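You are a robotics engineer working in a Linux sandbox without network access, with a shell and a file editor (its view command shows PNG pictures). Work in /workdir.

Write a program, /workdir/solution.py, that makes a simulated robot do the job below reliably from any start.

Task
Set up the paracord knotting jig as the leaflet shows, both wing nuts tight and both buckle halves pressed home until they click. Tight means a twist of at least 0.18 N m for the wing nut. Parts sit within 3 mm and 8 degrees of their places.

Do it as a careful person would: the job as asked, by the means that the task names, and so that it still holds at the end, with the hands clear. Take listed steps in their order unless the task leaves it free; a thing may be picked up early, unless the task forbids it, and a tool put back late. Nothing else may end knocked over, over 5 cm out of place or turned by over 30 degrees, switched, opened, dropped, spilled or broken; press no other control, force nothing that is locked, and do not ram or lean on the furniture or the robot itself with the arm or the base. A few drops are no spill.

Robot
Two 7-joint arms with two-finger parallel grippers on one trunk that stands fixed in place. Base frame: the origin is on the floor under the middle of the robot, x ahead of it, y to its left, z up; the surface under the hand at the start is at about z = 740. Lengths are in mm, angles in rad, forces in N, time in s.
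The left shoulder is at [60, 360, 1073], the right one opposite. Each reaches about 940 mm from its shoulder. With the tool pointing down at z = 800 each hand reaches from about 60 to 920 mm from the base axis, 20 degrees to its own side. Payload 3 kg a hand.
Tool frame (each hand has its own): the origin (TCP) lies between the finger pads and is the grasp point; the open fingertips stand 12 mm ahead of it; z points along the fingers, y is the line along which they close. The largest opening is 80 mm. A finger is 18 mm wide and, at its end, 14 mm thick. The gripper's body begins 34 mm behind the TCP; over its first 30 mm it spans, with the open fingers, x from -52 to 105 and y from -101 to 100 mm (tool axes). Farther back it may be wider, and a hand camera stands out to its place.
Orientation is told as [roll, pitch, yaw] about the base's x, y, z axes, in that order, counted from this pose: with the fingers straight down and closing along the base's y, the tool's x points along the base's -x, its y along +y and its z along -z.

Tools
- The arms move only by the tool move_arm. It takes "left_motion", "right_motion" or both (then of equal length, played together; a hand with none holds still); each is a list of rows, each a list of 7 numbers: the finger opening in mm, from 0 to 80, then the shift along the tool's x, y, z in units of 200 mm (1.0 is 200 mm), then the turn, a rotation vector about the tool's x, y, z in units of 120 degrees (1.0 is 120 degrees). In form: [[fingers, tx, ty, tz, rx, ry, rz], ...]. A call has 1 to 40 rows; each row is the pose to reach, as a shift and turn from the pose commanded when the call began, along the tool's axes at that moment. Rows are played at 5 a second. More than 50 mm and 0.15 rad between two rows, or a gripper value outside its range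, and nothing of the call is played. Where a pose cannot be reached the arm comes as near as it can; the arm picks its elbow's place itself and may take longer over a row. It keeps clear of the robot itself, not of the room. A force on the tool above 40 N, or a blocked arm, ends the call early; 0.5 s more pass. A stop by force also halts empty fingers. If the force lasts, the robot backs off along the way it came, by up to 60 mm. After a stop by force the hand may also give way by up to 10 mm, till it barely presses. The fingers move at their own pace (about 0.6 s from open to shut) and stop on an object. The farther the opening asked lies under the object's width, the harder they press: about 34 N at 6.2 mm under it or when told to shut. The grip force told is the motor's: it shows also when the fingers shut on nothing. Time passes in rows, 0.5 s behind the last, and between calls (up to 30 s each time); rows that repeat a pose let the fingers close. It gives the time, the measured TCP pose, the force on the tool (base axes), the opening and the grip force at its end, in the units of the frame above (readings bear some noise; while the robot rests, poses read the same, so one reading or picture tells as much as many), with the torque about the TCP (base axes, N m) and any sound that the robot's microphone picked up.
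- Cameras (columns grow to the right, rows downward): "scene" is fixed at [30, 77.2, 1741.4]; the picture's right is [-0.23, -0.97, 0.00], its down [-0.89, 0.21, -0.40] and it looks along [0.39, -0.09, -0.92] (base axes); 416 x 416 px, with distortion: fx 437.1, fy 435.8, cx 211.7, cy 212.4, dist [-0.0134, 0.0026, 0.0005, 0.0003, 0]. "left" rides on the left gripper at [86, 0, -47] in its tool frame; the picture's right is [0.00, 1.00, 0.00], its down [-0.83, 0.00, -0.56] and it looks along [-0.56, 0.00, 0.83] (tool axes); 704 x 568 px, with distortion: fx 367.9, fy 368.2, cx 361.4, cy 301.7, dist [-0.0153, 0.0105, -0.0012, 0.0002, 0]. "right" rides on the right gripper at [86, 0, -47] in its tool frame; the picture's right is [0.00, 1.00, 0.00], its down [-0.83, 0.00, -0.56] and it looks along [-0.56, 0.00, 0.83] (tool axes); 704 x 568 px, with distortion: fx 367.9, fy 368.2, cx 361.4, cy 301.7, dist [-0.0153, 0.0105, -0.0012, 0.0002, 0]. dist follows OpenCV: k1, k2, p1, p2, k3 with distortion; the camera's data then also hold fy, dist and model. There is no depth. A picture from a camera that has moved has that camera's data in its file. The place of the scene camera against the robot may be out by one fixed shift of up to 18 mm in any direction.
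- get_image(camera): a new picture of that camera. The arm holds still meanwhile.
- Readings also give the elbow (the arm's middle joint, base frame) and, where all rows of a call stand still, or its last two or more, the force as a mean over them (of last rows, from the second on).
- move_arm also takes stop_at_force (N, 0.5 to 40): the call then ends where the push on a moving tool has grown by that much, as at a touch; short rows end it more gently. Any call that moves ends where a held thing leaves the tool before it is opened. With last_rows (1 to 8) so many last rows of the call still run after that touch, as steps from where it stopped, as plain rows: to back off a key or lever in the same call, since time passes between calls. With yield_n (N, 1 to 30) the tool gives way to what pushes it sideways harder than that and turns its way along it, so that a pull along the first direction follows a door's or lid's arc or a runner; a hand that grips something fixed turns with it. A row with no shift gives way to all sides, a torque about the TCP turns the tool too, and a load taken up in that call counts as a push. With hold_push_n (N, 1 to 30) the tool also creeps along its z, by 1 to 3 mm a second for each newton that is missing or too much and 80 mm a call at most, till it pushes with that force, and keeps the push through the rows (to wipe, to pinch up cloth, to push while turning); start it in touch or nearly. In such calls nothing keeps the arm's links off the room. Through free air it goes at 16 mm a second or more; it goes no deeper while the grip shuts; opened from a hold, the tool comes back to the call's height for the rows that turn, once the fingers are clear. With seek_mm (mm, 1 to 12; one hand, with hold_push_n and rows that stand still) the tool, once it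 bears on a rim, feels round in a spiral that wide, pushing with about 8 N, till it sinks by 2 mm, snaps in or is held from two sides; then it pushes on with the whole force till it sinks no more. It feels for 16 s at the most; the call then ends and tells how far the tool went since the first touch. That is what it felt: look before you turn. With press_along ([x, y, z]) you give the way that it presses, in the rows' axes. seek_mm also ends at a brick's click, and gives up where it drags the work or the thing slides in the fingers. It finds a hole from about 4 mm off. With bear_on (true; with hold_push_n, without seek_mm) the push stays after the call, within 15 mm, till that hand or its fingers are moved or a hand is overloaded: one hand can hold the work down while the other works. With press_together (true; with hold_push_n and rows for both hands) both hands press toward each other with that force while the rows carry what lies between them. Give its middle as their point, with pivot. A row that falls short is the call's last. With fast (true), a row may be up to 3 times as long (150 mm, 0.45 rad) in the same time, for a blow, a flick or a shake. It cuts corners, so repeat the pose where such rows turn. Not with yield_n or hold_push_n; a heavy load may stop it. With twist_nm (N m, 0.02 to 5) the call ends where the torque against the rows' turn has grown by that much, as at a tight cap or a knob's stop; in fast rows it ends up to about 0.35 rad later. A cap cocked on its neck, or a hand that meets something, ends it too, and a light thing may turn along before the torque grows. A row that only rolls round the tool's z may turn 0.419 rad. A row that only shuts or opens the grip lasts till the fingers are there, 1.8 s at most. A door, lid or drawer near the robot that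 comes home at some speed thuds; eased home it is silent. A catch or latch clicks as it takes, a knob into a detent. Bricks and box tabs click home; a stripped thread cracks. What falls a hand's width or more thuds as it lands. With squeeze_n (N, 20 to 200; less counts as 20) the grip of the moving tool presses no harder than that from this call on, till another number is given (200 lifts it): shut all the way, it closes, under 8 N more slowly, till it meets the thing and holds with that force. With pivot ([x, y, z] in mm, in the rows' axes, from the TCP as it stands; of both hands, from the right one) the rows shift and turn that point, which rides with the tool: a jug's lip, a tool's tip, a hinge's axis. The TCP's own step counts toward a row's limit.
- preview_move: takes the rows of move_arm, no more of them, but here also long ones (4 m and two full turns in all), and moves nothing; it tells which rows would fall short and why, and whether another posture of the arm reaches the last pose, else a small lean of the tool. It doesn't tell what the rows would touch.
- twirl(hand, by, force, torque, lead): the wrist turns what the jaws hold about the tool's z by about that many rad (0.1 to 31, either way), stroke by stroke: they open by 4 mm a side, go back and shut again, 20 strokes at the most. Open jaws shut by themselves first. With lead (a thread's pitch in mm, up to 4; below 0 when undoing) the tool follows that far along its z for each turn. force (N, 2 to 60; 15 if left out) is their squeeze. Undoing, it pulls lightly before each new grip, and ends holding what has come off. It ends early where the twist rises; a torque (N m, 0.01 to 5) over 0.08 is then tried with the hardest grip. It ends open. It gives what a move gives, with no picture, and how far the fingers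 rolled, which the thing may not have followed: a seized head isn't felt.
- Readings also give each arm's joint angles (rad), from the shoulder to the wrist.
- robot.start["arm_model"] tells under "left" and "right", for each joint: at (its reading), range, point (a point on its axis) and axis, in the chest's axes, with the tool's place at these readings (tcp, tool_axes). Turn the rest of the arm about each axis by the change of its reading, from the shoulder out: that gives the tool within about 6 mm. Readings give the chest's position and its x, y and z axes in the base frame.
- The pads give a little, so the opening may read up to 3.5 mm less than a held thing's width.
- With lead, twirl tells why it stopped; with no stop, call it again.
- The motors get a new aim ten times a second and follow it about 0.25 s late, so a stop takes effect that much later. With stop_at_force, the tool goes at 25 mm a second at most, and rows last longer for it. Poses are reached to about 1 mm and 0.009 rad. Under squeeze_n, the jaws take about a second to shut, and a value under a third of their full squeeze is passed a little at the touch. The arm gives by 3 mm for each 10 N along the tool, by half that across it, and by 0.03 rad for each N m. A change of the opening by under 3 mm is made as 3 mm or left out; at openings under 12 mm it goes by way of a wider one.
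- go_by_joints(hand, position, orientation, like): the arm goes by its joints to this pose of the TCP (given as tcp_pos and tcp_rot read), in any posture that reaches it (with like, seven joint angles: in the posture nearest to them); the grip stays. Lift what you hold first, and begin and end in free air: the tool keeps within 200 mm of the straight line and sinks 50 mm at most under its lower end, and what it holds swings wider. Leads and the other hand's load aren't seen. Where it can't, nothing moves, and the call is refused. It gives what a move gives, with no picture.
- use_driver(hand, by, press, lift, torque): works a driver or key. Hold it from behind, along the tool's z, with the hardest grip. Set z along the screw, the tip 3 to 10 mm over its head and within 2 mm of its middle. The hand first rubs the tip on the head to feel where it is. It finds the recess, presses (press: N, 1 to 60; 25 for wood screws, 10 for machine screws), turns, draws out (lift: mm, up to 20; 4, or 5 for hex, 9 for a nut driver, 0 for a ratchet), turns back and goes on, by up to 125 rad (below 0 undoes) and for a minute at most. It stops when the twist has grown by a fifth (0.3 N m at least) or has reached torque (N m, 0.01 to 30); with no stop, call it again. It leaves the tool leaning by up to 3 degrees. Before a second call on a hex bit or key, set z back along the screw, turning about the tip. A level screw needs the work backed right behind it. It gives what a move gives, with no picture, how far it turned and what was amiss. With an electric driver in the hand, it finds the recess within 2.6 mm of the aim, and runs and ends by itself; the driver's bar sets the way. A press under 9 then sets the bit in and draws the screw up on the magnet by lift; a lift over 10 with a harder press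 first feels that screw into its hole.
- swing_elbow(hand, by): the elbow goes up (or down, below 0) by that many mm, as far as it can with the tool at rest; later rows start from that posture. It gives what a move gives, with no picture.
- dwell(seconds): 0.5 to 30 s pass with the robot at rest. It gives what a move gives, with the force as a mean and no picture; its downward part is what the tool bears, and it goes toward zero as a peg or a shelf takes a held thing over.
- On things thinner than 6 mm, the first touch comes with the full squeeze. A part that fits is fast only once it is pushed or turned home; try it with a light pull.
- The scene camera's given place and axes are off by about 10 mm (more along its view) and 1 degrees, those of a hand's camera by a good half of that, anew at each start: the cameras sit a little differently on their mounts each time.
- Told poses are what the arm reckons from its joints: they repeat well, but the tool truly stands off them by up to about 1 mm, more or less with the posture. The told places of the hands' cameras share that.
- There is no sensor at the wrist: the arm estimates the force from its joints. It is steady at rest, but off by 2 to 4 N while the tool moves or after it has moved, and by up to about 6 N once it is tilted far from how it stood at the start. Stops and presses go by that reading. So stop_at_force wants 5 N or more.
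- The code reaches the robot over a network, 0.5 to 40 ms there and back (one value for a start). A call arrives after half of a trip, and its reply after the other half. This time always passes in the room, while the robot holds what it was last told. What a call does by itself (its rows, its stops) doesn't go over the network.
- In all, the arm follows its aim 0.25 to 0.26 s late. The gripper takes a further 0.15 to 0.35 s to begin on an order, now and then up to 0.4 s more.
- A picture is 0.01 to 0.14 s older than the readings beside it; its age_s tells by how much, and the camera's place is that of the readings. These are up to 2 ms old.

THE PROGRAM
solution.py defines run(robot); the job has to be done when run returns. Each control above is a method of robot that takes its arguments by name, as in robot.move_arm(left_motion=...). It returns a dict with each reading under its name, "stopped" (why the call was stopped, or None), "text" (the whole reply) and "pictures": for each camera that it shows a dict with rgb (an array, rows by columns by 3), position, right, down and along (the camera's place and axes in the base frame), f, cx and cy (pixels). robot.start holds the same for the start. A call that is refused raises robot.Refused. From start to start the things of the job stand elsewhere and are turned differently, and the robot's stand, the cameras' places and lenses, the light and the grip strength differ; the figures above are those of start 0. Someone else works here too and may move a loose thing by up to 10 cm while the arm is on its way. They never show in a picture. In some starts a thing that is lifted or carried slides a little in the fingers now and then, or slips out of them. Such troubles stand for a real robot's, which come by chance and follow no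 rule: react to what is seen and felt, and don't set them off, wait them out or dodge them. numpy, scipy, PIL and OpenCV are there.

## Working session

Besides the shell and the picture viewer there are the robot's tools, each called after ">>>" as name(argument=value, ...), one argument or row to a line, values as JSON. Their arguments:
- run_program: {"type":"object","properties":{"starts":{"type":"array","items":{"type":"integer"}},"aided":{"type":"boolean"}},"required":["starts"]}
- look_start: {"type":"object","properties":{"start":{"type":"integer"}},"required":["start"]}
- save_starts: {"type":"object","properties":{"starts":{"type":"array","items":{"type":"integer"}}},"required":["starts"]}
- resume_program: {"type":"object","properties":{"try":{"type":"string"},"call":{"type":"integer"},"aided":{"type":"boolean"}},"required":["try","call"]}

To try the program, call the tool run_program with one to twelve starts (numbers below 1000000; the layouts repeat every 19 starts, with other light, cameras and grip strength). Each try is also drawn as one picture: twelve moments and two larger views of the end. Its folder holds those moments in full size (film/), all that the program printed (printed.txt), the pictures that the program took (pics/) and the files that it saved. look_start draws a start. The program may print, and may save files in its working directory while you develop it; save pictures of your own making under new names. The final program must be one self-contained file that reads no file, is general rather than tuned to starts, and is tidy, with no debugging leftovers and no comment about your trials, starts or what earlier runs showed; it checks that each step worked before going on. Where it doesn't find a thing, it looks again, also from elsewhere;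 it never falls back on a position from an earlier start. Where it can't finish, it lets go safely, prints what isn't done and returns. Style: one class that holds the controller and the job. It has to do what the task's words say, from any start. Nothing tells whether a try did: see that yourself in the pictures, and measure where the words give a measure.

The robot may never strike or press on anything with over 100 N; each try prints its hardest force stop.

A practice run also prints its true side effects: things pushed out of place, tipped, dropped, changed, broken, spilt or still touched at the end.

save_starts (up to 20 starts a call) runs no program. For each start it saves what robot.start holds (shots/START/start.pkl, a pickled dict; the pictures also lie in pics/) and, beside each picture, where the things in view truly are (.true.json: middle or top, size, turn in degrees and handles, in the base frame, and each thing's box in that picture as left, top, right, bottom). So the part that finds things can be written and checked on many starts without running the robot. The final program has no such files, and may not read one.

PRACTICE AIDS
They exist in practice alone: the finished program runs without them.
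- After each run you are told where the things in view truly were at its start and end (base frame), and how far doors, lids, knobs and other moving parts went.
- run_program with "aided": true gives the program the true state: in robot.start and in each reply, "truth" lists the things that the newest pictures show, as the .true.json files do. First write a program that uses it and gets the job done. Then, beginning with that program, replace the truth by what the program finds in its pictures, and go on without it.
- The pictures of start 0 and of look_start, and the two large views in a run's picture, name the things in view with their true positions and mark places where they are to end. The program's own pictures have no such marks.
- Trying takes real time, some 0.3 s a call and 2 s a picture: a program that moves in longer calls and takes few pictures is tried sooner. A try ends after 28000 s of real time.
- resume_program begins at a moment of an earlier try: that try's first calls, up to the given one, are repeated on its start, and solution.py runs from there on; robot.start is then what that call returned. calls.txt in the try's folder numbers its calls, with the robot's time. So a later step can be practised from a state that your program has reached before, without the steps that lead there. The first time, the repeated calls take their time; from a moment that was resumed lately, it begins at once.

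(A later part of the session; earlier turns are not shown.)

```bash
cd /workdir && sed -n 831,1230p solution.py
```

```text
              np.vstack([box([30], both(25), (-44, -100)), box([106], both(25), (-57, -100))]),
              lathe([(-100, 55), (-300, 60)])[::2]]
    for sign in (1, -1):
        y = lambda outer: (sign * opening / 2, sign * (opening / 2 + outer))
        pieces += [box(both(9), y(14), (-6, 8)), np.vstack([box(both(9), y(15), [-6]), box(both(12), y(34), [-34])])]
    return shape(pieces, step=7)


def distance(body, T, points):
    """How far the nearest of the points lies outside the body."""
    over = apply(inverse(T), points) @ body.planes[:, :3].T + body.planes[:, 3]
    return np.maximum.reduceat(over, body.starts, axis=1).min(initial=999.0)


def gaps(body, T, obstacles):
    """The body's gap to each obstacle (body, pose) that is near."""
    mine, result = apply(T, body.sparse), [99.0]
    for other, U in obstacles:
        theirs = apply(U, other.sparse)
        near_them = ((mine > theirs.min(0) - 25) & (mine < theirs.max(0) + 25)).all(1)
        near_me = ((theirs > mine.min(0) - 25) & (theirs < mine.max(0) + 25)).all(1)
        if near_them.any() or near_me.any():
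            result.append(min(distance(other, U, mine[near_them]), distance(body, T, theirs[near_me])))
    return np.array(result)


def nearby(obstacles, T):
    """The obstacles that a hand at this place might touch."""
    return [(body, U) for body, U in obstacles if distance(body, U, T[:3, 3] + Z * [[0], [80]]) < 170]


def attitude(side, T):
    """The tool's swing off the vertical (two angles), its yaw, and its roll off the middle of the last joint."""
    axis = np.cross(-Z, T[:3, 2])
    swing = unit(axis) * np.arctan2(norm(axis), -T[2, 2])
    middle = np.arctan2(T[1, 3] - side * SHOULDER[1], T[0, 3] - SHOULDER[0]) - side * np.pi / 4
    roll = wrap(yaw_of(pose(turn=-swing) @ T @ pose(turn=TOOL_DOWN)) - middle)
    return np.array([swing[0], swing[1], middle + roll]), roll


def between(side, start, end, shift, turn):
    """Poses from start to end at most this far apart, turning the way that the last joint can go."""
    first, last = attitude(side, start)[0], attitude(side, end)[0]
    way = end[:3, 3] - start[:3, 3]
    count = int(np.ceil(max(norm(way) / shift, norm(last - first) / turn, 1)))
    poses = []
    for t in np.arange(1, count + 1) / count:
        angles = first + t * (last - first)
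        poses.append(pose(start[:3, 3] + t * way, [*angles[:2], 0]) @ tool_pose((0, 0, 0), angles[2]))
    return poses


def leeway(side, T):
    """How much nearer to the shoulder the wrist could come (mm) and how much farther, and the wrist's bend."""
    flange = T[:3, 3] - 207 * T[:3, 2] - SHOULDER * (1, side, 1)
    wrist = flange - 88 * unit(flange - (flange @ T[:3, 2]) * T[:3, 2])
    length = norm(wrist)
    corner = np.clip((FOREARM ** 2 + length ** 2 - UPPER_ARM ** 2) / (2 * FOREARM * length), -1, 1)
    bend = np.arccos(wrist @ T[:3, 2] / length) - np.arccos(corner) - 0.21
    return min(length - ARM_FOLDED, 200 * (bend - WRIST_BACK)), ARM_STRAIGHT - length, bend


def into_reach(side, T, least=(25, 25)):
    """The pose, moved away from the shoulder or toward it till the arm has that much leeway both ways."""
    for _ in range(150):
        folded, stretched = np.less(leeway(side, T)[:2], least)
        if folded == stretched:
            break
        T = moved(T, (2 if folded else -2) * unit((T[:3, 3] - SHOULDER * (1, side, 1)) * (1, 1, 0)))
    return T


def above(T, height):
    """The tool drawn up from this pose, in the plane of its pads."""
    return moved(T, height * unit(Z - T[2, 1] * T[:3, 1]))


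def strain(side, T):
    """How awkward the pose is for the arm on this side; infinite where it is out of reach."""
    (inward, outward, bend), roll = leeway(side, T), abs(attitude(side, T)[1])
    if min(inward, outward) < 0 or roll > ROLL_RANGE or -side * T[1, 3] > 340:
        return np.inf
    across = max(0, *-side * apply(T, [(0, 0, 0), (0, 0, -180)])[:, 1])
    reaching = 1.5 * np.exp(-outward / 25) + 3 * np.exp(-outward / 4) + 1.5 * np.exp(-inward / 12)
    bending = (4.6 + 4 * T[2, 2]) * np.exp(-bend / 0.3)
    rolling = 0.6 * (roll / ROLL_RANGE) ** 4 + 4 * np.exp((roll - ROLL_RANGE) / 0.08)
    return reaching + bending + rolling + 0.1 * abs(wrap(yaw_of(T) - np.pi)) + across / 500 + (across / 300) ** 4


def turns(period):
    """The turns about its axis after which a part looks the same."""
    return np.array([flat(0, 0, 0, yaw) for yaw in np.arange(0, 2 * np.pi - 0.01, period or np.pi / 12)])


# ---------------------------------------------------------------- the leaflet's steps, and how each part is held

def make_step(name, base, place, entry, rest=3.0, play=0.0):
    """The part goes to this place on its base. It meets the base entry mm higher, and slides in freely to rest mm.

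    A thin one may then lean in its hole, any way round, by the angle of its play."""
    axes = circle(0, 0, 0, play, 8 if play else 0)
    leanings = [pose(Z * entry / 2, axis) @ pose(-Z * entry / 2) for axis in axes]
    return Record(kind=KINDS[name], base=base, place=place, entry=entry, rest=rest, leanings=leanings)


ROD_FOOT, PITCH, TIGHT = 16.0, 1.0, 0.3
STEPS = [
    make_step("red block", "board", flat(STUDS["red"] + 28, STUD_Y, 0), STUD_HEIGHT),
    make_step("blue block", "board", flat(STUDS["blue"] - 28, STUD_Y, 0, np.pi), STUD_HEIGHT),
    *[make_step("collar", "board", flat(x, STUD_Y, 26), STUD_HEIGHT - 26) for x in STUDS.values()],
    *[make_step("wing nut", "board", flat(x, STUD_Y, 35), STUD_HEIGHT - 35, 8) for x in STUDS.values()],
    make_step("orange buckle", "red block", flat(MATE_X, 0, 30.5), 15.3, 10),
    make_step("purple buckle", "blue block", flat(MATE_X, 0, 30), 17.7, 13),
    make_step("rod block", "board", flat(POCKET_X, 0, -14), 14),
    make_step("ball", "rod block", flat(0, 0, 34.7), 2),
    *[make_step("rod", "rod block", flat(x, y, ROD_FOOT), 36 - ROD_FOOT, play=0.04) for x, y in ROD_PLACES],
    make_step("spacer", "rod block", flat(0, 0, ROD_FOOT + 82.7), 12),
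    *[make_step("peg", "board", flat(x, HOLE_Y, -14.6), 14) for x in PEG_HOLES[::-1]],
    make_step("fid", "board", flat(FID_HOLE, HOLE_Y, -15), 15, play=0.075),
]
PROBES = 0.8 * np.array([(0, 0), (1, 0), (-1, 0), (0, 1), (0, -1), (1, 1), (-1, -1), (1, -1), (-1, 1)])
TIPPY = "collar", "rod block"  # they turn in the fingers when pressed on a rim
FELT_HOME = "wing nut", "orange buckle", "purple buckle"  # their twist or click tells that they are in place

UPRIGHT_GRIPS = {  # width, then the TCP's places (along the pads, height): those for fitting, and more for carrying
    "red block": (40, [(-24, 22)], [(x, z) for x in (-35, -12, 5, 20, 34) for z in (22, 30)]),
    "collar": (22, [(0, 13)], [(0, 16.5)]),
    "wing nut": (15.5, [(0, 14.5)], []),
    "orange buckle": (10.5, [(0, 31.5)], []),
    "purple buckle": (10.5, [(0, 24)], []),
    "rod block": (56, [(0, 29), (0, 38)], [(18, 34), (-18, 34)]),
    "ball": (28.5, [(0, 17.5), (0, 22)], []),
    "rod": (10, [(0, 76), (0, 84)], []),
    "spacer": (50, [(0, 13)], [(16, 13), (-16, 13)]),
    "peg": (13.7, [(0, 27), (0, 36)], []),
    "fid": (5.8, [(0, 56), (0, 64)], []),
}
UPRIGHT_GRIPS["blue block"] = UPRIGHT_GRIPS["red block"]
CROSSWISE_GRIPS = {  # on lying parts: width, and the TCP's place along the part; the first is for standing it up
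    "wing nut": [(35.4, 20), (35.4, 14), (35.4, 24)],
    "orange buckle": [(30, 17), (30, 25), (30, 34)],
    "purple buckle": [(30, 1.5), (30, 9), (30, 17), (30, 29)],
    "rod": [(10, 42), (10, 20), (10, 66)],
    "peg": [(7.7, 4), (13.7, 24), (13.7, 36)],
    "fid": [(5.8, 24), (5.8, 40), (5.8, 56)],
}
LENGTHWISE_GRIPS = {  # width, and the TCP's places across the part
    "wing nut": (12.6, [0]),
    "orange buckle": (36.8, [0, 8, -8]),
    "purple buckle": (32.4, [0, 10, -10]),
    "peg": (40.7, [0]),
}
TOPPLED_GRIPS = {  # width, and how far the TCP is from the end that is to go up and under the top
    "red block": (10.2, 2.3, 17), "blue block": (10.2, 2.3, 17), "rod block": (56, 12, 12),
    "orange buckle": (36.8, 5, 12), "purple buckle": (32.4, 5, 12), "collar": (22, 5, 6), "spacer": (50, 5, 12),
}
LEANS = (0.0, 0.18, -0.18, 0.35, -0.35, 0.52, -0.52, -0.7)
FINGER_ROOMS, WING_ROOM = (10.0, 20.0, 5.0), 32.0
HOVER, SLIDE = 70.0, 20.0  # the height to look from before a grip; how far a load may slide in the fingers


def lowest_grip(lean):
    """The TCP's height when the finger ends are just clear of the ground."""
    return 1.2 + 12.4 * np.cos(lean) + 9 * abs(np.sin(lean))


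def make_grip(tool, width, lean, **more):
    """The tool's pose on a part. The fingers have to open wider than width, and meet the part by narrowest."""
    return Record(**{**dict(pose=tool, width=width, narrowest=width, lean=lean, slant=np.eye(4), cost=0.0), **more})


def upright_grip(kind, place, lean, flip, least=0.0):
    """The tool's pose on a standing part: on an end block across its width, on the others across their thickness."""
    yaw = 0.0 if kind.period > np.pi else np.pi / 2
    tool = flat(0, 0, max(place[1], least + lowest_grip(lean)), yaw) @ tool_pose((place[0], 0, 0), np.pi * flip, lean)
    return make_grip(tool, UPRIGHT_GRIPS[kind.name][0], lean, place=place, flip=flip)


def lying_grip(way, width, along, lean, quarter=0, aside=0.0):
    """The tool's pose on a lying part, with the camera toward the part's foot or so many quarter turns from it."""
    tool = tool_pose((along - way.size[0] / 2, aside, lowest_grip(lean)), quarter * np.pi / 2, lean)
    return make_grip(inverse(way.pose) @ tool, width, lean)


def slanted(grips, axis, angle):
    """The same grips, come at askew about an axis of the part. The fingers turn the part into line as they shut."""
    return [changed(grip, slant=pose(grip.pose[:3, 3], axis * sign * angle) @ pose(-grip.pose[:3, 3]), cost=20 * angle)
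            for grip in grips for sign in (1, -1)]


def fitting_grips(kind, places, least=0.0):
    flips = range(1 + (kind.period > np.pi))
    return [upright_grip(kind, place, lean, flip, least) for lean in LEANS for place in places for flip in flips]


def carrying_grips(kind, way):
    """All grips on a part that rests this way."""
    if way.toppled:
        return [grip for grip, _ in tipping_grips(kind, way)]
    if way.upright:
        grips = fitting_grips(kind, UPRIGHT_GRIPS[kind.name][1] + UPRIGHT_GRIPS[kind.name][2], way.seat)
        by_the_head = [grip for grip in grips if kind.name == "peg" and not way.seat and grip.place[1] > 30]
        return grips + slanted(by_the_head, Y, 0.3) + slanted(by_the_head, Y, 0.55)
    length, asides = LENGTHWISE_GRIPS.get(kind.name, (0, []))
    crosswise = [lying_grip(way, *grip, lean, quarter) for grip in CROSSWISE_GRIPS[kind.name] for lean in LEANS
                 for quarter in (0, 2) if not way.rolled]
    lengthwise = [lying_grip(way, length, length / 2, lean, quarter, aside) for aside in asides for lean in LEANS
                  for quarter in (1, 3)]
    return crosswise + lengthwise + slanted(crosswise * ("buckle" in kind.name), X, 0.25)


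def rough_grips(part):
    """Grips from all sides, for a part that lies awkwardly. It turns as it will when the fingers shut."""
    points, grips = apply(part.pose, part.kind.body.points), []
    middle = apply(part.pose, part.way.core.mean(0))
    axis = np.linalg.svd(points - middle, full_matrices=False)[2][0]
    spots = [along for along in np.arange(-3, 4) * 14.0 if abs(along) < np.ptp(points @ axis) / 2 - 4]
    yaws = np.arange(0, part.way.period or 0.1, np.pi / 12)
    for along, yaw, lean, tilt in product(spots, yaws, (0, 0.35, -0.35, -0.7), (0, 0.2, -0.2, 0.4, -0.4)):
        tool = tool_pose(middle + along * axis, yaw, lean) @ pose(turn=X * tilt)
        local = apply(inverse(tool), points)
        local = local[abs(local[:, 0]) < 8]
        if len(local) == 0 or np.ptp(local[:, 1]) > 66:
            continue
        width, across = np.ptp(local[:, 1]), (local[:, 1].min() + local[:, 1].max()) / 2
        ends = apply(tool, box(both(9), across + np.array(both(width / 2 + 17)), [12.4]))
        for lift in (1.2, 7.0):
            depth = (apply(tool, local)[:, 2].min() + lift - ends[:, 2].min()) / tool[2, 2]
            reached = local[local[:, 2] < depth + 11, 1]
            if len(reached) and np.ptp(reached) > 0.98 * width:
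                cost = 6 + width / 6 + 8 * abs(tilt) + abs(along) / 12 + lift / 3
                on_part = inverse(part.pose) @ tool @ pose((0, across, depth))
                grips.append(make_grip(on_part, width, lean, narrowest=5.0, cost=cost))
    return sorted(grips, key=lambda grip: grip.cost)


def giving_grips(kind):
    """The grips on a lying part that leave its head to the other hand."""
    leans = {"orange buckle": (0.3, 0.42, 0.2), "purple buckle": (0.0,)}.get(kind.name, (0.0, 0.18))
    return [lying_grip(kind.lying, *CROSSWISE_GRIPS[kind.name][0], lean) for lean in leans]


def tipping_grip(kind, way, lean):
    """The tool's pose on a part that is to be tipped up. An end block is taken by its buckle half."""
    if not way.toppled:
        return lying_grip(way, *CROSSWISE_GRIPS[kind.name][0], lean, 2 * (lean >= 0))
    width, back, down = TOPPLED_GRIPS[kind.name]
    aside = MATE_X * way.pose[1, 0] * (kind.period > np.pi)
    tool = tool_pose((way.size[0] / 2 - back, aside, way.size[2] - down), np.pi * (lean >= 0), lean)
    return make_grip(inverse(way.pose) @ tool, width, lean, narrowest=width - 5)


def steepest(way):
    """The greatest tilt from which a part that is being tipped out of this rest does not fall back."""
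    return np.arctan2(way.size[2], way.size[0]) - 0.25 if way.toppled else 0.7


def tipping_grips(kind, way):
    """The grips to tip a part up, each with the tilt that is left when the hand has leant over as far as it can."""
    if way.rolled:  # the fingers have to reach the wing that rests on the ground
        grip = lying_grip(way, 34.5, 17, 0.18, 2)
        return [(changed(grip, pose=grip.pose @ pose(Z * 0.8), cost=3.0), np.pi / 2 - 0.18 - 0.88)]
    tilts = {lean: np.pi / 2 - abs(lean) - (0.88 if lean >= 0 else 0.62)
             for lean in (0.18, 0.35, 0.5, -0.44, -0.6, -0.78, 0)}
    return [(tipping_grip(kind, way, lean), tilt) for lean, tilt in tilts.items() if tilt < steepest(way)]


def let_go_poses(plan, way):
    """How to hold a part as it is let go of, against its pose at rest.

    That is level, or else as it lay; one that is being tipped up is let go of at a tilt."""
    part = plan.part
    grounded = lambda T: inverse(way.pose) @ moved(T, -Z * apply(T, part.kind.body.points)[:, 2].min())
    if plan.tilt:
        tilts = np.linspace(plan.tilt, steepest(part.way), 3 if part.way.toppled else 1)
        return [grounded(pose(turn=tilt * way.pose[:3, :3] @ part.way.pose[1, :3]) @ way.pose) for tilt in tilts]
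    ground = part.pose @ inverse(part.way.pose)
    return [np.eye(4), grounded(pose(turn=-Z * yaw_of(ground)) @ pose(turn=ground[:3, :3]) @ part.way.pose)]

# ---------------------------------------------------------------- the robot and the job

class JigSetter:
    """Sets up the knotting jig. A step that goes wrong raises an error, and is then tried afresh."""

    def __init__(self, robot):
        self.robot, self.reading = robot, robot.start
        self.hands = [Record(name="left", side=1), Record(name="right", side=-1)]
        for hand in self.hands:
            hand.home, hand.mount, hand.mat, hand.held = tool_pose(PARKING * (1, hand.side, 1)), np.eye(4), None, None
            hand.aim, hand.opening = self.tool(hand), self.read(hand, "gripper_width")
            hand.camera = inverse(hand.aim) @ told_pose(robot.start["pictures"][hand.name])
        self.scene = Record(board=None, leaflet=None, racks=[], mat=None, mat_half=None, last_seen=[])
        self.loose, self.fitted, self.mishaps = [], [], []
        self.clicked, self.widened, self.failures, self.straightened = False, False, 0, 0

    # ------------------------------------------------------------ arms

    def read(self, hand, what):
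        return self.reading[f"{hand.name}_{what}"]

    def tool(self, hand):
        turn = Rotation.from_euler("xyz", self.read(hand, "tcp_rot")).as_matrix()
        return pose(self.read(hand, "tcp_pos"), turn @ TOOL_DOWN)

    def other(self, hand):
        return self.hands[hand is self.hands[0]]

    def mishap(self, hand, T, what):
        """Remember that this pose gave trouble, so that later plans shun it. Gives the error to raise."""
        self.mishaps.append((hand.side, T))
        return RuntimeError(what)

    def motion(self, hand, poses):
        """These poses as the rows of a call. The turn runs on past a half turn without a jump."""
        rows, turn = [], np.zeros(3)
        for D in inverse(hand.aim) @ poses:
            turn = min(turn_of(D), turn_of(D) - 2 * np.pi * unit(turn_of(D)), key=lambda option: norm(option - turn))
            rows.append([np.clip(hand.opening, 0, 80), *D[:3, 3] / 200, *turn / np.radians(120)])
        return {f"{hand.name}_motion": np.array(rows).tolist()}

    def can_follow(self, hand, poses):
        """Whether the arm gets through these poses from its present posture."""
        some = poses[::-1 - (len(poses) - 1) // 40][::-1]
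        return "fall short" not in self.robot.preview_move(**self.motion(hand, some))["text"]

    def play(self, hand, poses, **options):
        """Send the tool through these poses, one a row. Tells whether that was stopped."""
        for first in range(0, len(poses), 40):
            batch = poses[first:first + 40]
            self.reading = self.robot.move_arm(**self.motion(hand, batch), **options)
            short = "out of reach" in self.reading["text"]
            hand.aim = self.tool(hand) if short or self.reading["stopped"] or "hold_push_n" in options else batch[-1]
            self.clicked |= bool(re.search("heard.*(snap|click)", self.reading["text"]))
            if short:
                raise self.mishap(hand, poses[-1], f"the {hand.name} arm is at the end of its reach")
            if self.reading["stopped"]:
                return True
        return False

    def rows(self, hand, targets, speed):
        stops = [hand.aim, *targets]
        return [T for a, b in zip(stops, targets) for T in between(hand.side, a, b, speed / 5, 0.14)]

    def move(self, hand, *targets, speed=220, rest=0, **options):
        """Move through free air, and check that the tool got there."""
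        stopped = self.play(hand, self.rows(hand, targets, speed) + [targets[-1]] * rest, **options)
        if stopped or norm(self.tool(hand)[:3, 3] - targets[-1][:3, 3]) > 15:
            hand.aim = self.tool(hand)
            raise self.mishap(hand, targets[-1], f"the {hand.name} hand did not get there: {self.reading['stopped']}")

    def settle(self, hand, target, tolerance=0.7):
        """Bring the tool gently and exactly to a pose nearby."""
        for _ in range(3):
            self.move(hand, target, speed=25, rest=2, stop_at_force=12)
            miss = inverse(target) @ self.tool(hand)
            if norm(miss[:3, 3]) < tolerance and norm(turn_of(miss)) < 0.009:
                return
            hand.aim = self.tool(hand)

    def rise(self, hand, height, speed=100):
        self.move(hand, moved(hand.aim, Z * height), speed=speed)

    def grip(self, hand, opening):
        hand.opening = max(opening, 0.0)
        self.play(hand, [hand.aim])
        return self.read(hand, "gripper_width")

    def pinches(self, hand):
        """Whether anything keeps the fingers apart."""
        return hand.held is not None and self.read(hand, "gripper_width") > hand.opening + 1

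    def holds(self, hand):
        return hand.held is not None and -4.5 < self.read(hand, "gripper_width") - hand.held.width < 2.5

    def obstacles(self, *without):
        """All that is known to be in the way, as (body, pose). Low parts count as higher, for the finger ends."""
        scene, board = self.scene, self.scene.board
        things = [(RACK, T) for T in scene.racks] + [(STAND, scene.leaflet), (BOARD, board)]
        things += [(body, flat(scene.leaflet[0, 3], board[1, 3], TABLE)) for body in SURROUNDINGS]
        things += [(part.kind.body, board @ part.pose) for part in other_than(self.fitted, *without)]
        return things + [(part.kind.body, moved(part.pose, Z * 4 * (part.way.size[2] < 25)))
                         for part in other_than(self.loose, *without)]

    def bulk(self, hand):
        """The hand and its load, also as far down as it may have slid, as (body, pose in the tool frame)."""
        held = hand.held
        if not held:
            return [(hand_shape(round(hand.opening)), np.eye(4))]
        slid = moved(inverse(held.grip.pose), Z * SLIDE)
        return [(hand_shape(round(held.width)), np.eye(4)), (held.kind.body, held.pose), (held.kind.body, slid)]

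    def way_to(self, hand, goal):
        """The lowest way to the goal on which the hand and its load clear everything; a tight one is taken slowly."""
        start, idle, side = hand.aim, self.other(hand), hand.side
        obstacles = self.obstacles() + [(body, idle.aim @ at) for body, at in self.bulk(idle)]
        room = lambda T: min(gaps(body, T @ at, obstacles).min() for body, at in self.bulk(hand))
        ends = [(T[:2, 3], room(T) - 1, np.array(leeway(side, T)[:2]) - 1) for T in (start, goal)]
        wanted = lambda T: min(18, *(gap + 0.1 * norm(T[:2, 3] - place) for place, gap, _ in ends))
        least = lambda T: np.min([(25, 10), *(spare + 0.2 * norm(T[:2, 3] - place) for place, _, spare in ends)], 0)
        ways, (front, middle) = [[start, goal]], self.scene.leaflet[:2, 3]
```

```bash
cd /workdir && sed -n 1231,1640p solution.py
```

```text
        for aside, back, rise in product((0, 60), (0, 80, 160, -80), (0, 30, 60, 100, 150)):
            first, last = (moved(T, Y * aside * np.sign(T[1, 3] - middle) * (T[0, 3] > front)) for T in (start, goal))
            up, over = (moved(T, Z * (max(start[2, 3], goal[2, 3]) + rise - T[2, 3])) for T in (first, last))
            x = max(up[0, 3], over[0, 3]) - back
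            across = [moved(T, X * (x - T[0, 3]) * (back < 0 or x < T[0, 3])) for T in (up, over)]
            ways.append([start, first, up, *across, over, last, goal])
        for share, way in product((1.0, 0.45), ways if room(goal) > -1 - SLIDE / 2 * bool(hand.held) else []):
            poses = [into_reach(side, T, least(T)) for a, b in zip(way, way[1:]) if not np.allclose(a, b)
                     for T in between(side, a, b, 33 * share, 0.135 * share)]
            if all(room(T) >= min(wanted(T), share * wanted(T)) for T in poses):
                return poses or [goal]
        raise self.mishap(hand, goal, f"no clear way for the {hand.name} hand")

    def travel(self, hand, goal):
        """Move to the goal. An arm that would wind itself up on the way starts afresh from its parking place."""
        poses = self.way_to(hand, goal)
        if not self.can_follow(hand, poses):
            self.draw_back(hand, moved(hand.aim, Z * max(TABLE + 220 - hand.aim[2, 3], 0)))
            if hand.aim[2, 3] > TABLE + 180 - 15 * self.failures:
                self.unwind(hand)
            poses = self.way_to(hand, goal)
            if not self.can_follow(hand, poses):
                raise self.mishap(hand, goal, f"the {hand.name} arm cannot reach far enough")
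        self.move(hand, *poses)

    def unwind(self, hand):
        """Go by the joints to the parking place, into an easy posture."""
        self.reading = self.robot.go_by_joints(hand=hand.name, position=hand.home[:3, 3].tolist(),
                                               orientation=[0, 0, 0], like=EASY_POSTURE)
        hand.aim = hand.home

    def park(self, hand):
        if norm(hand.aim[:3, 3] - hand.home[:3, 3]) > 1:
            self.travel(hand, hand.home)
            self.unwind(hand)

    # ------------------------------------------------------------ looking

    def look(self, hand, opening=None):
        """A picture from the hand's camera, once the arm has come to rest and the fingers are at this opening."""
        hand.opening = opening or hand.opening
        self.play(hand, [hand.aim] * (6 if abs(hand.opening - self.read(hand, "gripper_width")) > 10 else 2))
        picture = self.robot.get_image(camera=hand.name)["pictures"][hand.name]
        tool = pose(self.tool(hand)[:3, 3], told_pose(picture)[:3, :3] @ hand.camera[:3, :3].T)
        view = make_view(picture, tool @ hand.camera, hand.mount)
        view.tool, view.opening = tool, self.read(hand, "gripper_width")
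        view.blockers = [(finger_cover(round(view.opening)), tool)]
        mat = mat_colour(view.image)
        view.mat = hand.mat = hand.mat if mat is None else mat
        return view

    def look_at(self, hand, point, distance, yaw=0.0, lean=0.0):
        camera = tool_pose((0, 0, 0), yaw, lean) @ hand.camera
        self.travel(hand, into_reach(hand.side, tool_pose(point - distance * camera[:3, 2] - camera[:3, 3], yaw, lean)))
        return self.look(hand, 80)

    def find_board(self):
        """Look over the bench with both hands till the board and the leaflet behind it are found."""
        scene, grid = self.scene, make_grid((250, -600), (1000, 600), 4)
        for ahead in (450, 560, 380):
            views = []
            for hand in self.hands:
                self.move(hand, tool_pose((ahead, 25 + hand.side * 190, 1090), lean=-0.3))
                views.append(self.look(hand, 80))
                hand.mount = seat_camera(views[-1])
            score, scene.board = find_slabs(views, BOARD, "light wood", grid, TABLE + BOARD_HEIGHT, 2 * BOARD_HALF)[0]
            scene.leaflet = find_leaflet(views, scene.board)
            if score > 0.25 and backing(views, LEAFLET, scene.leaflet) > 0.17:
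                return views
        raise RuntimeError("the board and the leaflet were not found")

    def get_bearings(self):
        """Gauge both cameras on the board, and find everything on the bench."""
        scene, views = self.scene, self.find_board()
        for hand, first in zip(self.hands, list(views)):
            self.park(self.other(hand))
            spot = scene.board[:3, 3] + Y * hand.side * 70
            near = [self.look_at(hand, spot, 220, *angles) for angles in ((0, 0), (0.8, 0), (0, -0.55))]
            hand.mount, scene.board = calibrate(near, scene.board)
            first.camera = first.told @ hand.mount
            views += self.survey_side(hand)
        scene.leaflet = find_leaflet(views, scene.board)
        grid = make_grid(scene.board[:2, 3] - (450, 650), scene.board[:2, 3] + (450, 650), 4)
        scene.mat, scene.mat_half = find_mat(views, grid, TABLE)
        self.take_stock(views)

    def survey_side(self, hand):
        """Pictures from above of the hand's half of the bench: after a failure more, and from other places."""
        views, shift = [], (0, -35, 15, -70)[self.failures % 4]
        for x, y in [(-130, 40), (-130, 300), (60, 330)] + [(20, 60)] * bool(self.failures):
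            place = self.scene.board[:2, 3] + (x + shift, hand.side * (y - shift))
            self.travel(hand, into_reach(hand.side, tool_pose((*place, 970), lean=-0.42)))
            views.append(self.look(hand, 80))
        return views

    def take_stock(self, views):
        """Find the racks and the parts that are still loose."""
        scene, middle = self.scene, self.scene.board[:2, 3]
        for view in views:
            view.blockers.append((STAND_COVER, scene.leaflet))
        racks = find_slabs(views, RACK, "dark wood", make_grid(middle - (330, 520), middle + (280, 520), 4),
                           scene.board[2, 3], 2 * RACK_HALF)
        scene.racks = [T for score, T in racks[:2] if score > 0.42]
        former, self.loose = self.loose, []
        if self.failures:
            self.search_places(views)
        for name in SEARCH_ORDER:
            self.search(views, KINDS[name], middle, (330, 520), False)
        wanted = [step.kind.name for step in self.open_steps()[:1] if self.failures]
        self.loose = [part for part in self.loose
                      if part.kind.name not in wanted or part.score > 0.56 or part.way.seat]
        for name in sorted(SEARCH_ORDER, key=wanted.count):
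            self.search(views, KINDS[name], middle, (330, 520), True)
        for part in former:  # one that did not show this time gets a closer look later
            if self.missing(part.kind) and not overlaps(part, self.loose):
                self.loose.append(part)

    def missing(self, kind):
        held = [hand.held for hand in self.hands if hand.held]
        return kind.count - sum(part.kind is kind for part in self.loose + self.fitted + held)

    def lose(self, kind, T):
        """Remember where a part was last, to search there with care."""
        self.scene.last_seen.append((kind, apply(T, kind.standing.core.mean(0))))

    def search(self, views, kind, middle, half, thorough):
        """Look for the missing parts of one kind within this distance of the middle."""
        scene, count, grid = self.scene, self.missing(kind), make_grid(middle - half, middle + half, 2)
        if not count:
            return
        region = inside(scene.mat, scene.mat_half + 70, grid.places)
        region &= ~inside(scene.leaflet @ pose((90, 0, 0)), (90, 212), grid.places)
        fitted = [changed(part, pose=scene.board @ part.pose) for part in self.fitted]
        covered = [(part.kind.body, part.pose) for part in fitted if alike(kind, part.kind)]
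        covered += [(RULER, scene.board)] * (kind.tone in PALE_TONES)
        views = [behind(view, view.blockers + covered) for view in views]
        fits = find_parts(views, kind, count, grid, scene, region, self.loose + fitted, thorough)
        if thorough:
            strays = find_strays(views, kind, grid, scene, region, self.loose + fitted)
            fits += [fit for fit in strays if gaps(kind.body, fit.pose, self.obstacles()).min() < 6]  # none floats
        self.loose += distinct(fits, 0.33 if thorough else 0.36)[:count]

    def search_places(self, views):
        """Look for a part that has slipped from the fingers into one of its places on the jig."""
        steps = self.open_steps()
        for step in steps:
            kind, way = step.kind, step.kind.rests[0]
            if kind is steps[0].kind and self.missing(kind) and not self.part_at(step):
                T = self.scene.board @ self.goal(step)
                yaws = np.arange(0, np.pi, 0.2) if kind.name == "wing nut" else [0]
                seats = [pose(Z * rise) for rise in np.arange(0, step.entry + 2, 2)] + step.leanings
                fits = [lay(views, kind, way, T @ seat @ pose(Z * way.seat), yaws, 3) for seat in seats]
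                fit = max(fits, key=lambda fit: fit.score)
                if fit.score > 0.42 and kind.name == "wing nut":
                    on_board = inverse(self.scene.board) @ fit.pose
                    self.fitted.append(Record(kind=kind, pose=on_board, step=step, done=False))
                elif fit.score > 0.42:
                    self.loose.append(fit)

    def confirm(self, hand, view, part):
        """Find the part afresh in a near view. Tells whether it still lies as it was thought to."""
        ground = part.pose @ inverse(part.way.pose)
        yaws = [0, -0.1, 0.1] if part.way.period else [0]
        similar = [way for way in likely_rests(part.kind, self.scene) if way.seat == part.way.seat
                   and abs(way.size[0] - part.way.size[0]) < 1 and abs(way.size[2] - part.way.size[2]) < 8]
        fit = max((lay([view], part.kind, way, ground, yaws, 5) for way in similar), key=lambda fit: fit.score)
        if fit.score > 0.3 or backing([view], fit.way.body, fit.pose) > 0.5:  # shadow or glare may hide its colour
            toppled = fit.way.toppled or part.way.toppled
            same = fit.way is part.way if toppled else part.way.rolled or not fit.way.rolled
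            part.way = part.way if same else fit.way
            part.pose = fit.pose @ inverse(fit.way.pose) @ part.way.pose
            return same
        self.loose = other_than(self.loose, part)
        self.lose(part.kind, part.pose)
        self.mishaps.append((hand.side, hand.aim))
        self.search([view], part.kind, part.pose[:2, 3], (150, 150), True)
        return False

    def gauge_load(self, hand, view):
        """Measure how the part sits in the fingers; it may have slid.

        One view tells depth poorly, so along its line of sight a small shift is not believed."""
        held, tool, body = hand.held, view.tool, hand.held.kind.body
        near = behind(view, [(fingers(view.opening), tool)])
        slack = np.array([1.0, 0.4, 1.0, 0.004, 0.008, 0.004])
        if held.kind.name == "wing nut" and held.way.upright:
            spins = [held.pose @ flat(0, 0, 0, angle) for angle in np.arange(-12, 13) * 0.04]
            held.pose, slack[5] = max(spins, key=lambda T: support(near, body, tool @ T)[0]), 0.03
        slides = [moved(tool @ held.pose, -Z * drop) for drop in np.arange(2, SLIDE + 6, 0.7)]
        slides.sort(key=lambda T: -support(near, body, T)[0])
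        turned = [tool @ pose(Z * drop, Y * angle) @ held.pose for angle in np.arange(-10, 11) * 0.04
                  for drop in (0, 12) if held.way.upright]
        guesses = [(0.0, tool @ held.pose, slack, (5, 4, 3, 2, 1.5))]  # each with its handicap
        guesses += [(0.04, T, slack, (3, 2, 1.5)) for T in slides[:3]]
        guesses += [(0.14, T, slack * [1, 1, 1, 1, 3, 1], (4, 3, 2, 1.5))
                    for _, T in sweep(near, body, turned, 12, tool[:3, [0, 2]].T, 1.5)[:6]]
        fits = [refine([near], body, T, tool, *freedom) for _, T, *freedom in guesses]
        scores = [support(near, body, T)[0] - guess[0] for T, guess in zip(fits, guesses)]
        fit = fits[np.argmax(scores)]
        shift = (fit @ inverse(held.pose) - tool)[:3, 3]
        sight = unit(apply(fit, held.way.core.mean(0)) - view.camera[:3, 3])
        across = shift - (shift @ sight) * sight
        depth = (shift @ sight) - (norm(across) > 0.9) * sight[2] * across[2] / (1 - sight[2] ** 2)
        if max(scores) > 0.25:
            held.pose = inverse(tool) @ moved(fit, -sight * depth * (abs(depth) < 6))
        view.blockers.append((body, tool @ held.pose))

    def gauge_board(self, view):
        """Measure where the board is now; it is light, and slides."""
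        known, fits = self.scene.board, []
        for span, steps, handicap, enough in ((3, 0, 0.0, 1.0), (22, 2, 0.03, 0.6), (45, 12, 0.05, 0.0)):
            turned = [known @ flat(0, 0, 0, 0.012 * step) for step in range(-steps, steps + 1)]
            for _, T in sweep(view, BOARD, turned, span, blur=1.5)[:3]:
                seen = behind(view, view.blockers + [(part.kind.body, T @ part.pose) for part in self.fitted])
                fit = refine([seen], BOARD, T, T, [3, 3, 0, 0, 0, 0.01])
                fits.append((support(seen, BOARD, fit)[0] - handicap, fit))
            score, fit = max(fits, key=lambda option: option[0])
            if score > enough:
                break
        if score < 0.3:
            raise RuntimeError("the board is not where it was")
        self.scene.board = fit

    def gauge_base(self, view, step):
        """The pose of what the step's part goes on, as this view shows it."""
        self.gauge_board(view)
        base, board = self.base(step), self.scene.board
        view.blockers += [(part.kind.body, board @ part.pose) for part in other_than(self.fitted, base)]
        view.blockers += [(BOARD, board)] * (base is not None)
        body = base.kind.body if base else only(BOARD, norm(BOARD.points - step.place[:3, 3]) < 85)
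        T = board @ base.pose if base else board
        fit = refine([view], body, T, T @ pose(step.place[:3, 3]), [1.0, 1.0, 0.3, 0, 0, 0.01 if base else 0.002])
        score = support(view, body, fit)[0]
        return fit if score > 0.25 else T

    def gauge_fitted(self, views, part):
        """These views in the board's frame, and the pose in which they show a fitted part."""
        kind, seen = part.kind, []
        others = [(BOARD, np.eye(4))] + [(other.kind.body, other.pose) for other in other_than(self.fitted, part)]
        for view in views:
            back = inverse(view.board)
            blockers = [(finger_cover(round(view.opening)), back @ view.tool), *others]
            seen.append(changed(behind(view, blockers), camera=back @ view.camera))
        tilt = 0.02 if part.step.leanings else 0.01
        fits = [refine(seen, kind.body, T, T, [1, 1, 0.5, tilt, tilt, 0.05 * (kind.period > 0)])
                for T in part.pose @ np.array([np.eye(4), *part.step.leanings])]
        return seen, max(fits, key=lambda T: backing(seen, kind.body, T))

    def shows(self, view, part):
        """How well the view bears out that a fitted part is in its place; empty where too little of it is in sight."""
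        (seen,), fit = self.gauge_fitted([view], part)
        score, share = support(seen, part.kind.body, fit)
        return [score] * int(share > 0.25)

    def part_at(self, step):
        return next((part for part in self.fitted if part.step is step), None)

    def base(self, step):
        return next((part for part in self.fitted if part.kind.name == step.base), None)

    def goal(self, step):
        """The part's place in the board's frame."""
        return self.base(step).pose @ step.place if self.base(step) else step.place

    # ------------------------------------------------------------ planning

    def hold(self, hand, grip, poses, obstacles, rooms=FINGER_ROOMS, limit=np.inf):
        """The easiest way to come down on a part with this grip, at one of these poses of the part.

        Its cost is infinite where none is in reach and leaves room for the hand."""
        best, options, least = Record(cost=limit, hand=hand, grip=grip), [], 1.6 / max(self.failures, 1)
        for T in poses:
            tool = T @ grip.pose
            cost = max(strain(hand.side, tool), strain(hand.side, above(tool, HOVER))) + 3 * abs(grip.lean)
            for side, U in self.mishaps:
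                closeness = np.exp(-norm((U - tool)[:2, 3]) / 40 - norm(turn_of(inverse(U) @ tool)) / 0.3)
                cost += 8 * closeness * (side == hand.side)
            options.append((cost, T, tool))
        for cost, T, tool in sorted(options, key=lambda option: option[0]):
            for opening in np.minimum(grip.width + np.array(rooms), 80):
                hand_body = hand_shape(round(opening))
                room = gaps(hand_body, tool, obstacles) if cost < best.cost else np.zeros(1)
                total = cost + 4 * np.exp(-room / 4).sum()
                if (room.min() > least and total < best.cost
                        and gaps(hand_body, above(tool, HOVER), obstacles).min() > 3 * least):
                    best.cost, best.pose, best.opening = total, T, opening
        best.cost = best.cost if best.cost < limit else np.inf
        return best

    def screwing(self, hand, grip, T, obstacles):
        """The hand on a nut at this pose, turned to where a half turn of it can begin."""
        middle = attitude(hand.side, T @ grip.pose)[1]
        stroke = [self.hold(hand, grip, [T @ flat(0, 0, 0, angle - middle)], obstacles, [WING_ROOM])
                  for angle in np.linspace(np.pi / 2, -np.pi / 2, 9)]
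        return changed(stroke[0], cost=max(option.cost for option in stroke))

    def fittings(self, step, part=None):
        """The ways to hold the step's part at its place, cheapest first."""
        kind, T = step.kind, self.scene.board @ self.goal(step)
        grips, obstacles = fitting_grips(kind, UPRIGHT_GRIPS[kind.name][1]), nearby(self.obstacles(part), T)
        if kind.name == "wing nut":
            options = [self.screwing(hand, grips[0], T, obstacles) for hand in self.hands]
        else:
            options = [self.hold(hand, grip, T @ turns(kind.period), obstacles, [9.0])
                       for hand in self.hands for grip in grips]
        options = [option for option in options if option.cost < np.inf]
        for option in options:
            option.turn = inverse(T) @ option.pose
            option.cost += 3 * abs(option.grip.lean) + 1.5 * (option.grip.place != grips[0].place)
        return sorted(options, key=lambda option: option.cost)

    def cheapest(self, part, options, obstacles):
        """The best of these ways (cost so far, hand, grip, details) to take the part."""
        best, poses = Record(cost=np.inf), part.pose @ turns(part.way.period)
        obstacles = nearby(obstacles, part.pose) + [(part.kind.body, part.pose)]
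        for cost, hand, grip, details in options:
            if cost < best.cost:
                plan = self.hold(hand, grip, poses @ grip.slant, obstacles, limit=best.cost - cost)
                if plan.cost < np.inf:
                    best = changed(plan, cost=cost + plan.cost, part=part, turn=inverse(part.pose) @ plan.pose,
                                   fitting=details.get("fitting"), tilt=details.get("tilt", 0.0))
        return best

    def plan_pick(self, part, fittings, obstacles):
        """The cheapest way to take the part so that it can be fitted: as it stands, handed over, or stood up first."""
        kind, way = part.kind, part.way
        if way.upright:
            grips = [upright_grip(kind, f.grip.place, f.grip.lean, f.grip.flip, way.seat) for f in fittings]
            options = [(f.cost, f.hand, grip, {"fitting": f}) for f, grip in zip(fittings, grips)]
        elif kind.name == "wing nut" or way.toppled:
            options = [(grip.cost + 14 * tilt ** 2, hand, grip, {"tilt": tilt})
                       for hand in self.hands for grip, tilt in tipping_grips(kind, way)]
        else:
            clear = CROSSWISE_GRIPS[kind.name][0][1] + 27 * ("buckle" not in kind.name)
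            options = [(f.cost + 0.5 * rank, self.other(f.hand), grip, {"fitting": f})
                       for f in fittings if f.grip.place[1] > clear and abs(f.grip.lean) < 0.2
                       for rank, grip in enumerate(giving_grips(kind))]
        return self.cheapest(part, options, obstacles)

    def plan_carry(self, part, obstacles):
        """The cheapest way to take the part just to put it down elsewhere."""
        options = lambda grips: [(grip.cost, hand, grip, {}) for grip in grips for hand in self.hands]
        plan = self.cheapest(part, options(carrying_grips(part.kind, part.way)), obstacles)
        if plan.cost < 16:
            return plan
        return min(plan, self.cheapest(part, options(rough_grips(part)), obstacles), key=lambda option: option.cost)

    def free_places(self, kind, way, obstacles):
        """Poses for a part on open ground of the mat or between the end blocks, the roomiest and nearest first."""
        scene = self.scene
        grid = make_grid(scene.board[:2, 3] - 450, scene.board[:2, 3] + 450, 5)
        shelf = inside(scene.board @ pose((-51, -12, 0)), (50, 37), grid.places) & (way.size[2] < 60)
        free = inside(scene.mat, scene.mat_half - 10, grid.places)
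        free &= ~inside(scene.leaflet @ pose((200, 0, 0)), (210, 220), grid.places)
        for body, T in obstacles:
            if not any(body is other for other in SURROUNDINGS):
                free &= ~covers(body, T, grid.places, 0) | shelf & (body is BOARD)
        room = cv2.distanceTransform(free.astype(np.uint8), cv2.DIST_L2, 3) * grid.step
        places, options = grid.places[::4, ::4][free[::4, ::4]], []
        heights = scene.board[2, 3] - BOARD_HEIGHT * ~shelf[::4, ::4][free[::4, ::4]]
        for yaw in np.arange(12 if way.period else 1) * np.pi / 6:
            footprint = apply(flat(0, 0, 0, yaw) @ way.pose, kind.body.sparse[::3])[:, :2]
            clear = sample(room, (places[:, None] + footprint - grid.places[0, 0]) / grid.step)[..., 0].min(1)
            options += [(norm(place - (430, 0)) / 200 + 3 * np.exp(-gap / 25), flat(*place, z, yaw) @ way.pose)
                        for place, z, gap in zip(places, heights, clear) if gap > 12]
        return [T for _, T in sorted(options, key=lambda option: option[0])]

    def next_cost(self, part, fittings, obstacles):
        """What it will cost to take the part again. A lying nut may have rolled onto a wing by then."""
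        cost, way = self.plan_pick(part, fittings, obstacles).cost, part.kind.rests[-1]
        if way.rolled and not part.way.upright and cost < np.inf:
            rolled = changed(part, way=way, pose=part.pose @ inverse(part.way.pose) @ way.pose)
            cost += 0.3 * (min(self.plan_pick(rolled, fittings, obstacles).cost, 30) - cost)
        return cost

    def plan_put(self, plan, fittings, obstacles):
        """Where to set the part down so that it can be taken again for fitting."""
        kind, way, best = plan.part.kind, plan.part.way, Record(cost=np.inf)
        way = way.righted if plan.tilt else kind.standing if way.upright else kind.lying if way.rolled else way
        spins, room = turns(2 * np.pi if way.period else 0), plan.opening - plan.grip.width
        places = self.free_places(kind, way, obstacles)[:3000]
        for let_go in let_go_poses(plan, way):
            for count, T in enumerate(places):
                put = self.hold(plan.hand, plan.grip, T @ spins @ let_go, nearby(obstacles, T), [room], best.cost - 2)
                if put.cost < np.inf:
                    put.part = Record(kind=kind, way=way, pose=T)
                    put.cost += self.next_cost(put.part, fittings, obstacles) if fittings else 0
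                    best = min(best, put, key=lambda option: option.cost)
                if best.cost < 8 + count / 40:
                    break
            if best.cost < np.inf:
                return best
        raise RuntimeError(f"there is no place to put the {kind.name} down")

    def plan_removal(self, part):
        """Carry a part that is in the way to open ground."""
        plan = self.plan_carry(part, self.obstacles(part))
        if plan.cost == np.inf:
            raise RuntimeError(f"the {part.kind.name} is in the way and cannot be reached")
        return changed(plan, put=self.plan_put(plan, [], self.obstacles()))

    def plan_clearing(self, parts):
        """Carry off a loose part that keeps the hand from one of these."""
        for part, other in product(parts, other_than(self.loose, *parts)):
            near = norm((other.pose - part.pose)[:2, 3]) < 170 and not other.way.seat
            if near and self.plan_carry(part, self.obstacles(part, other)).cost < np.inf:
                with suppress(RuntimeError):
                    return self.plan_removal(other)
        raise RuntimeError(f"the {parts[0].kind.name} cannot be reached")
```

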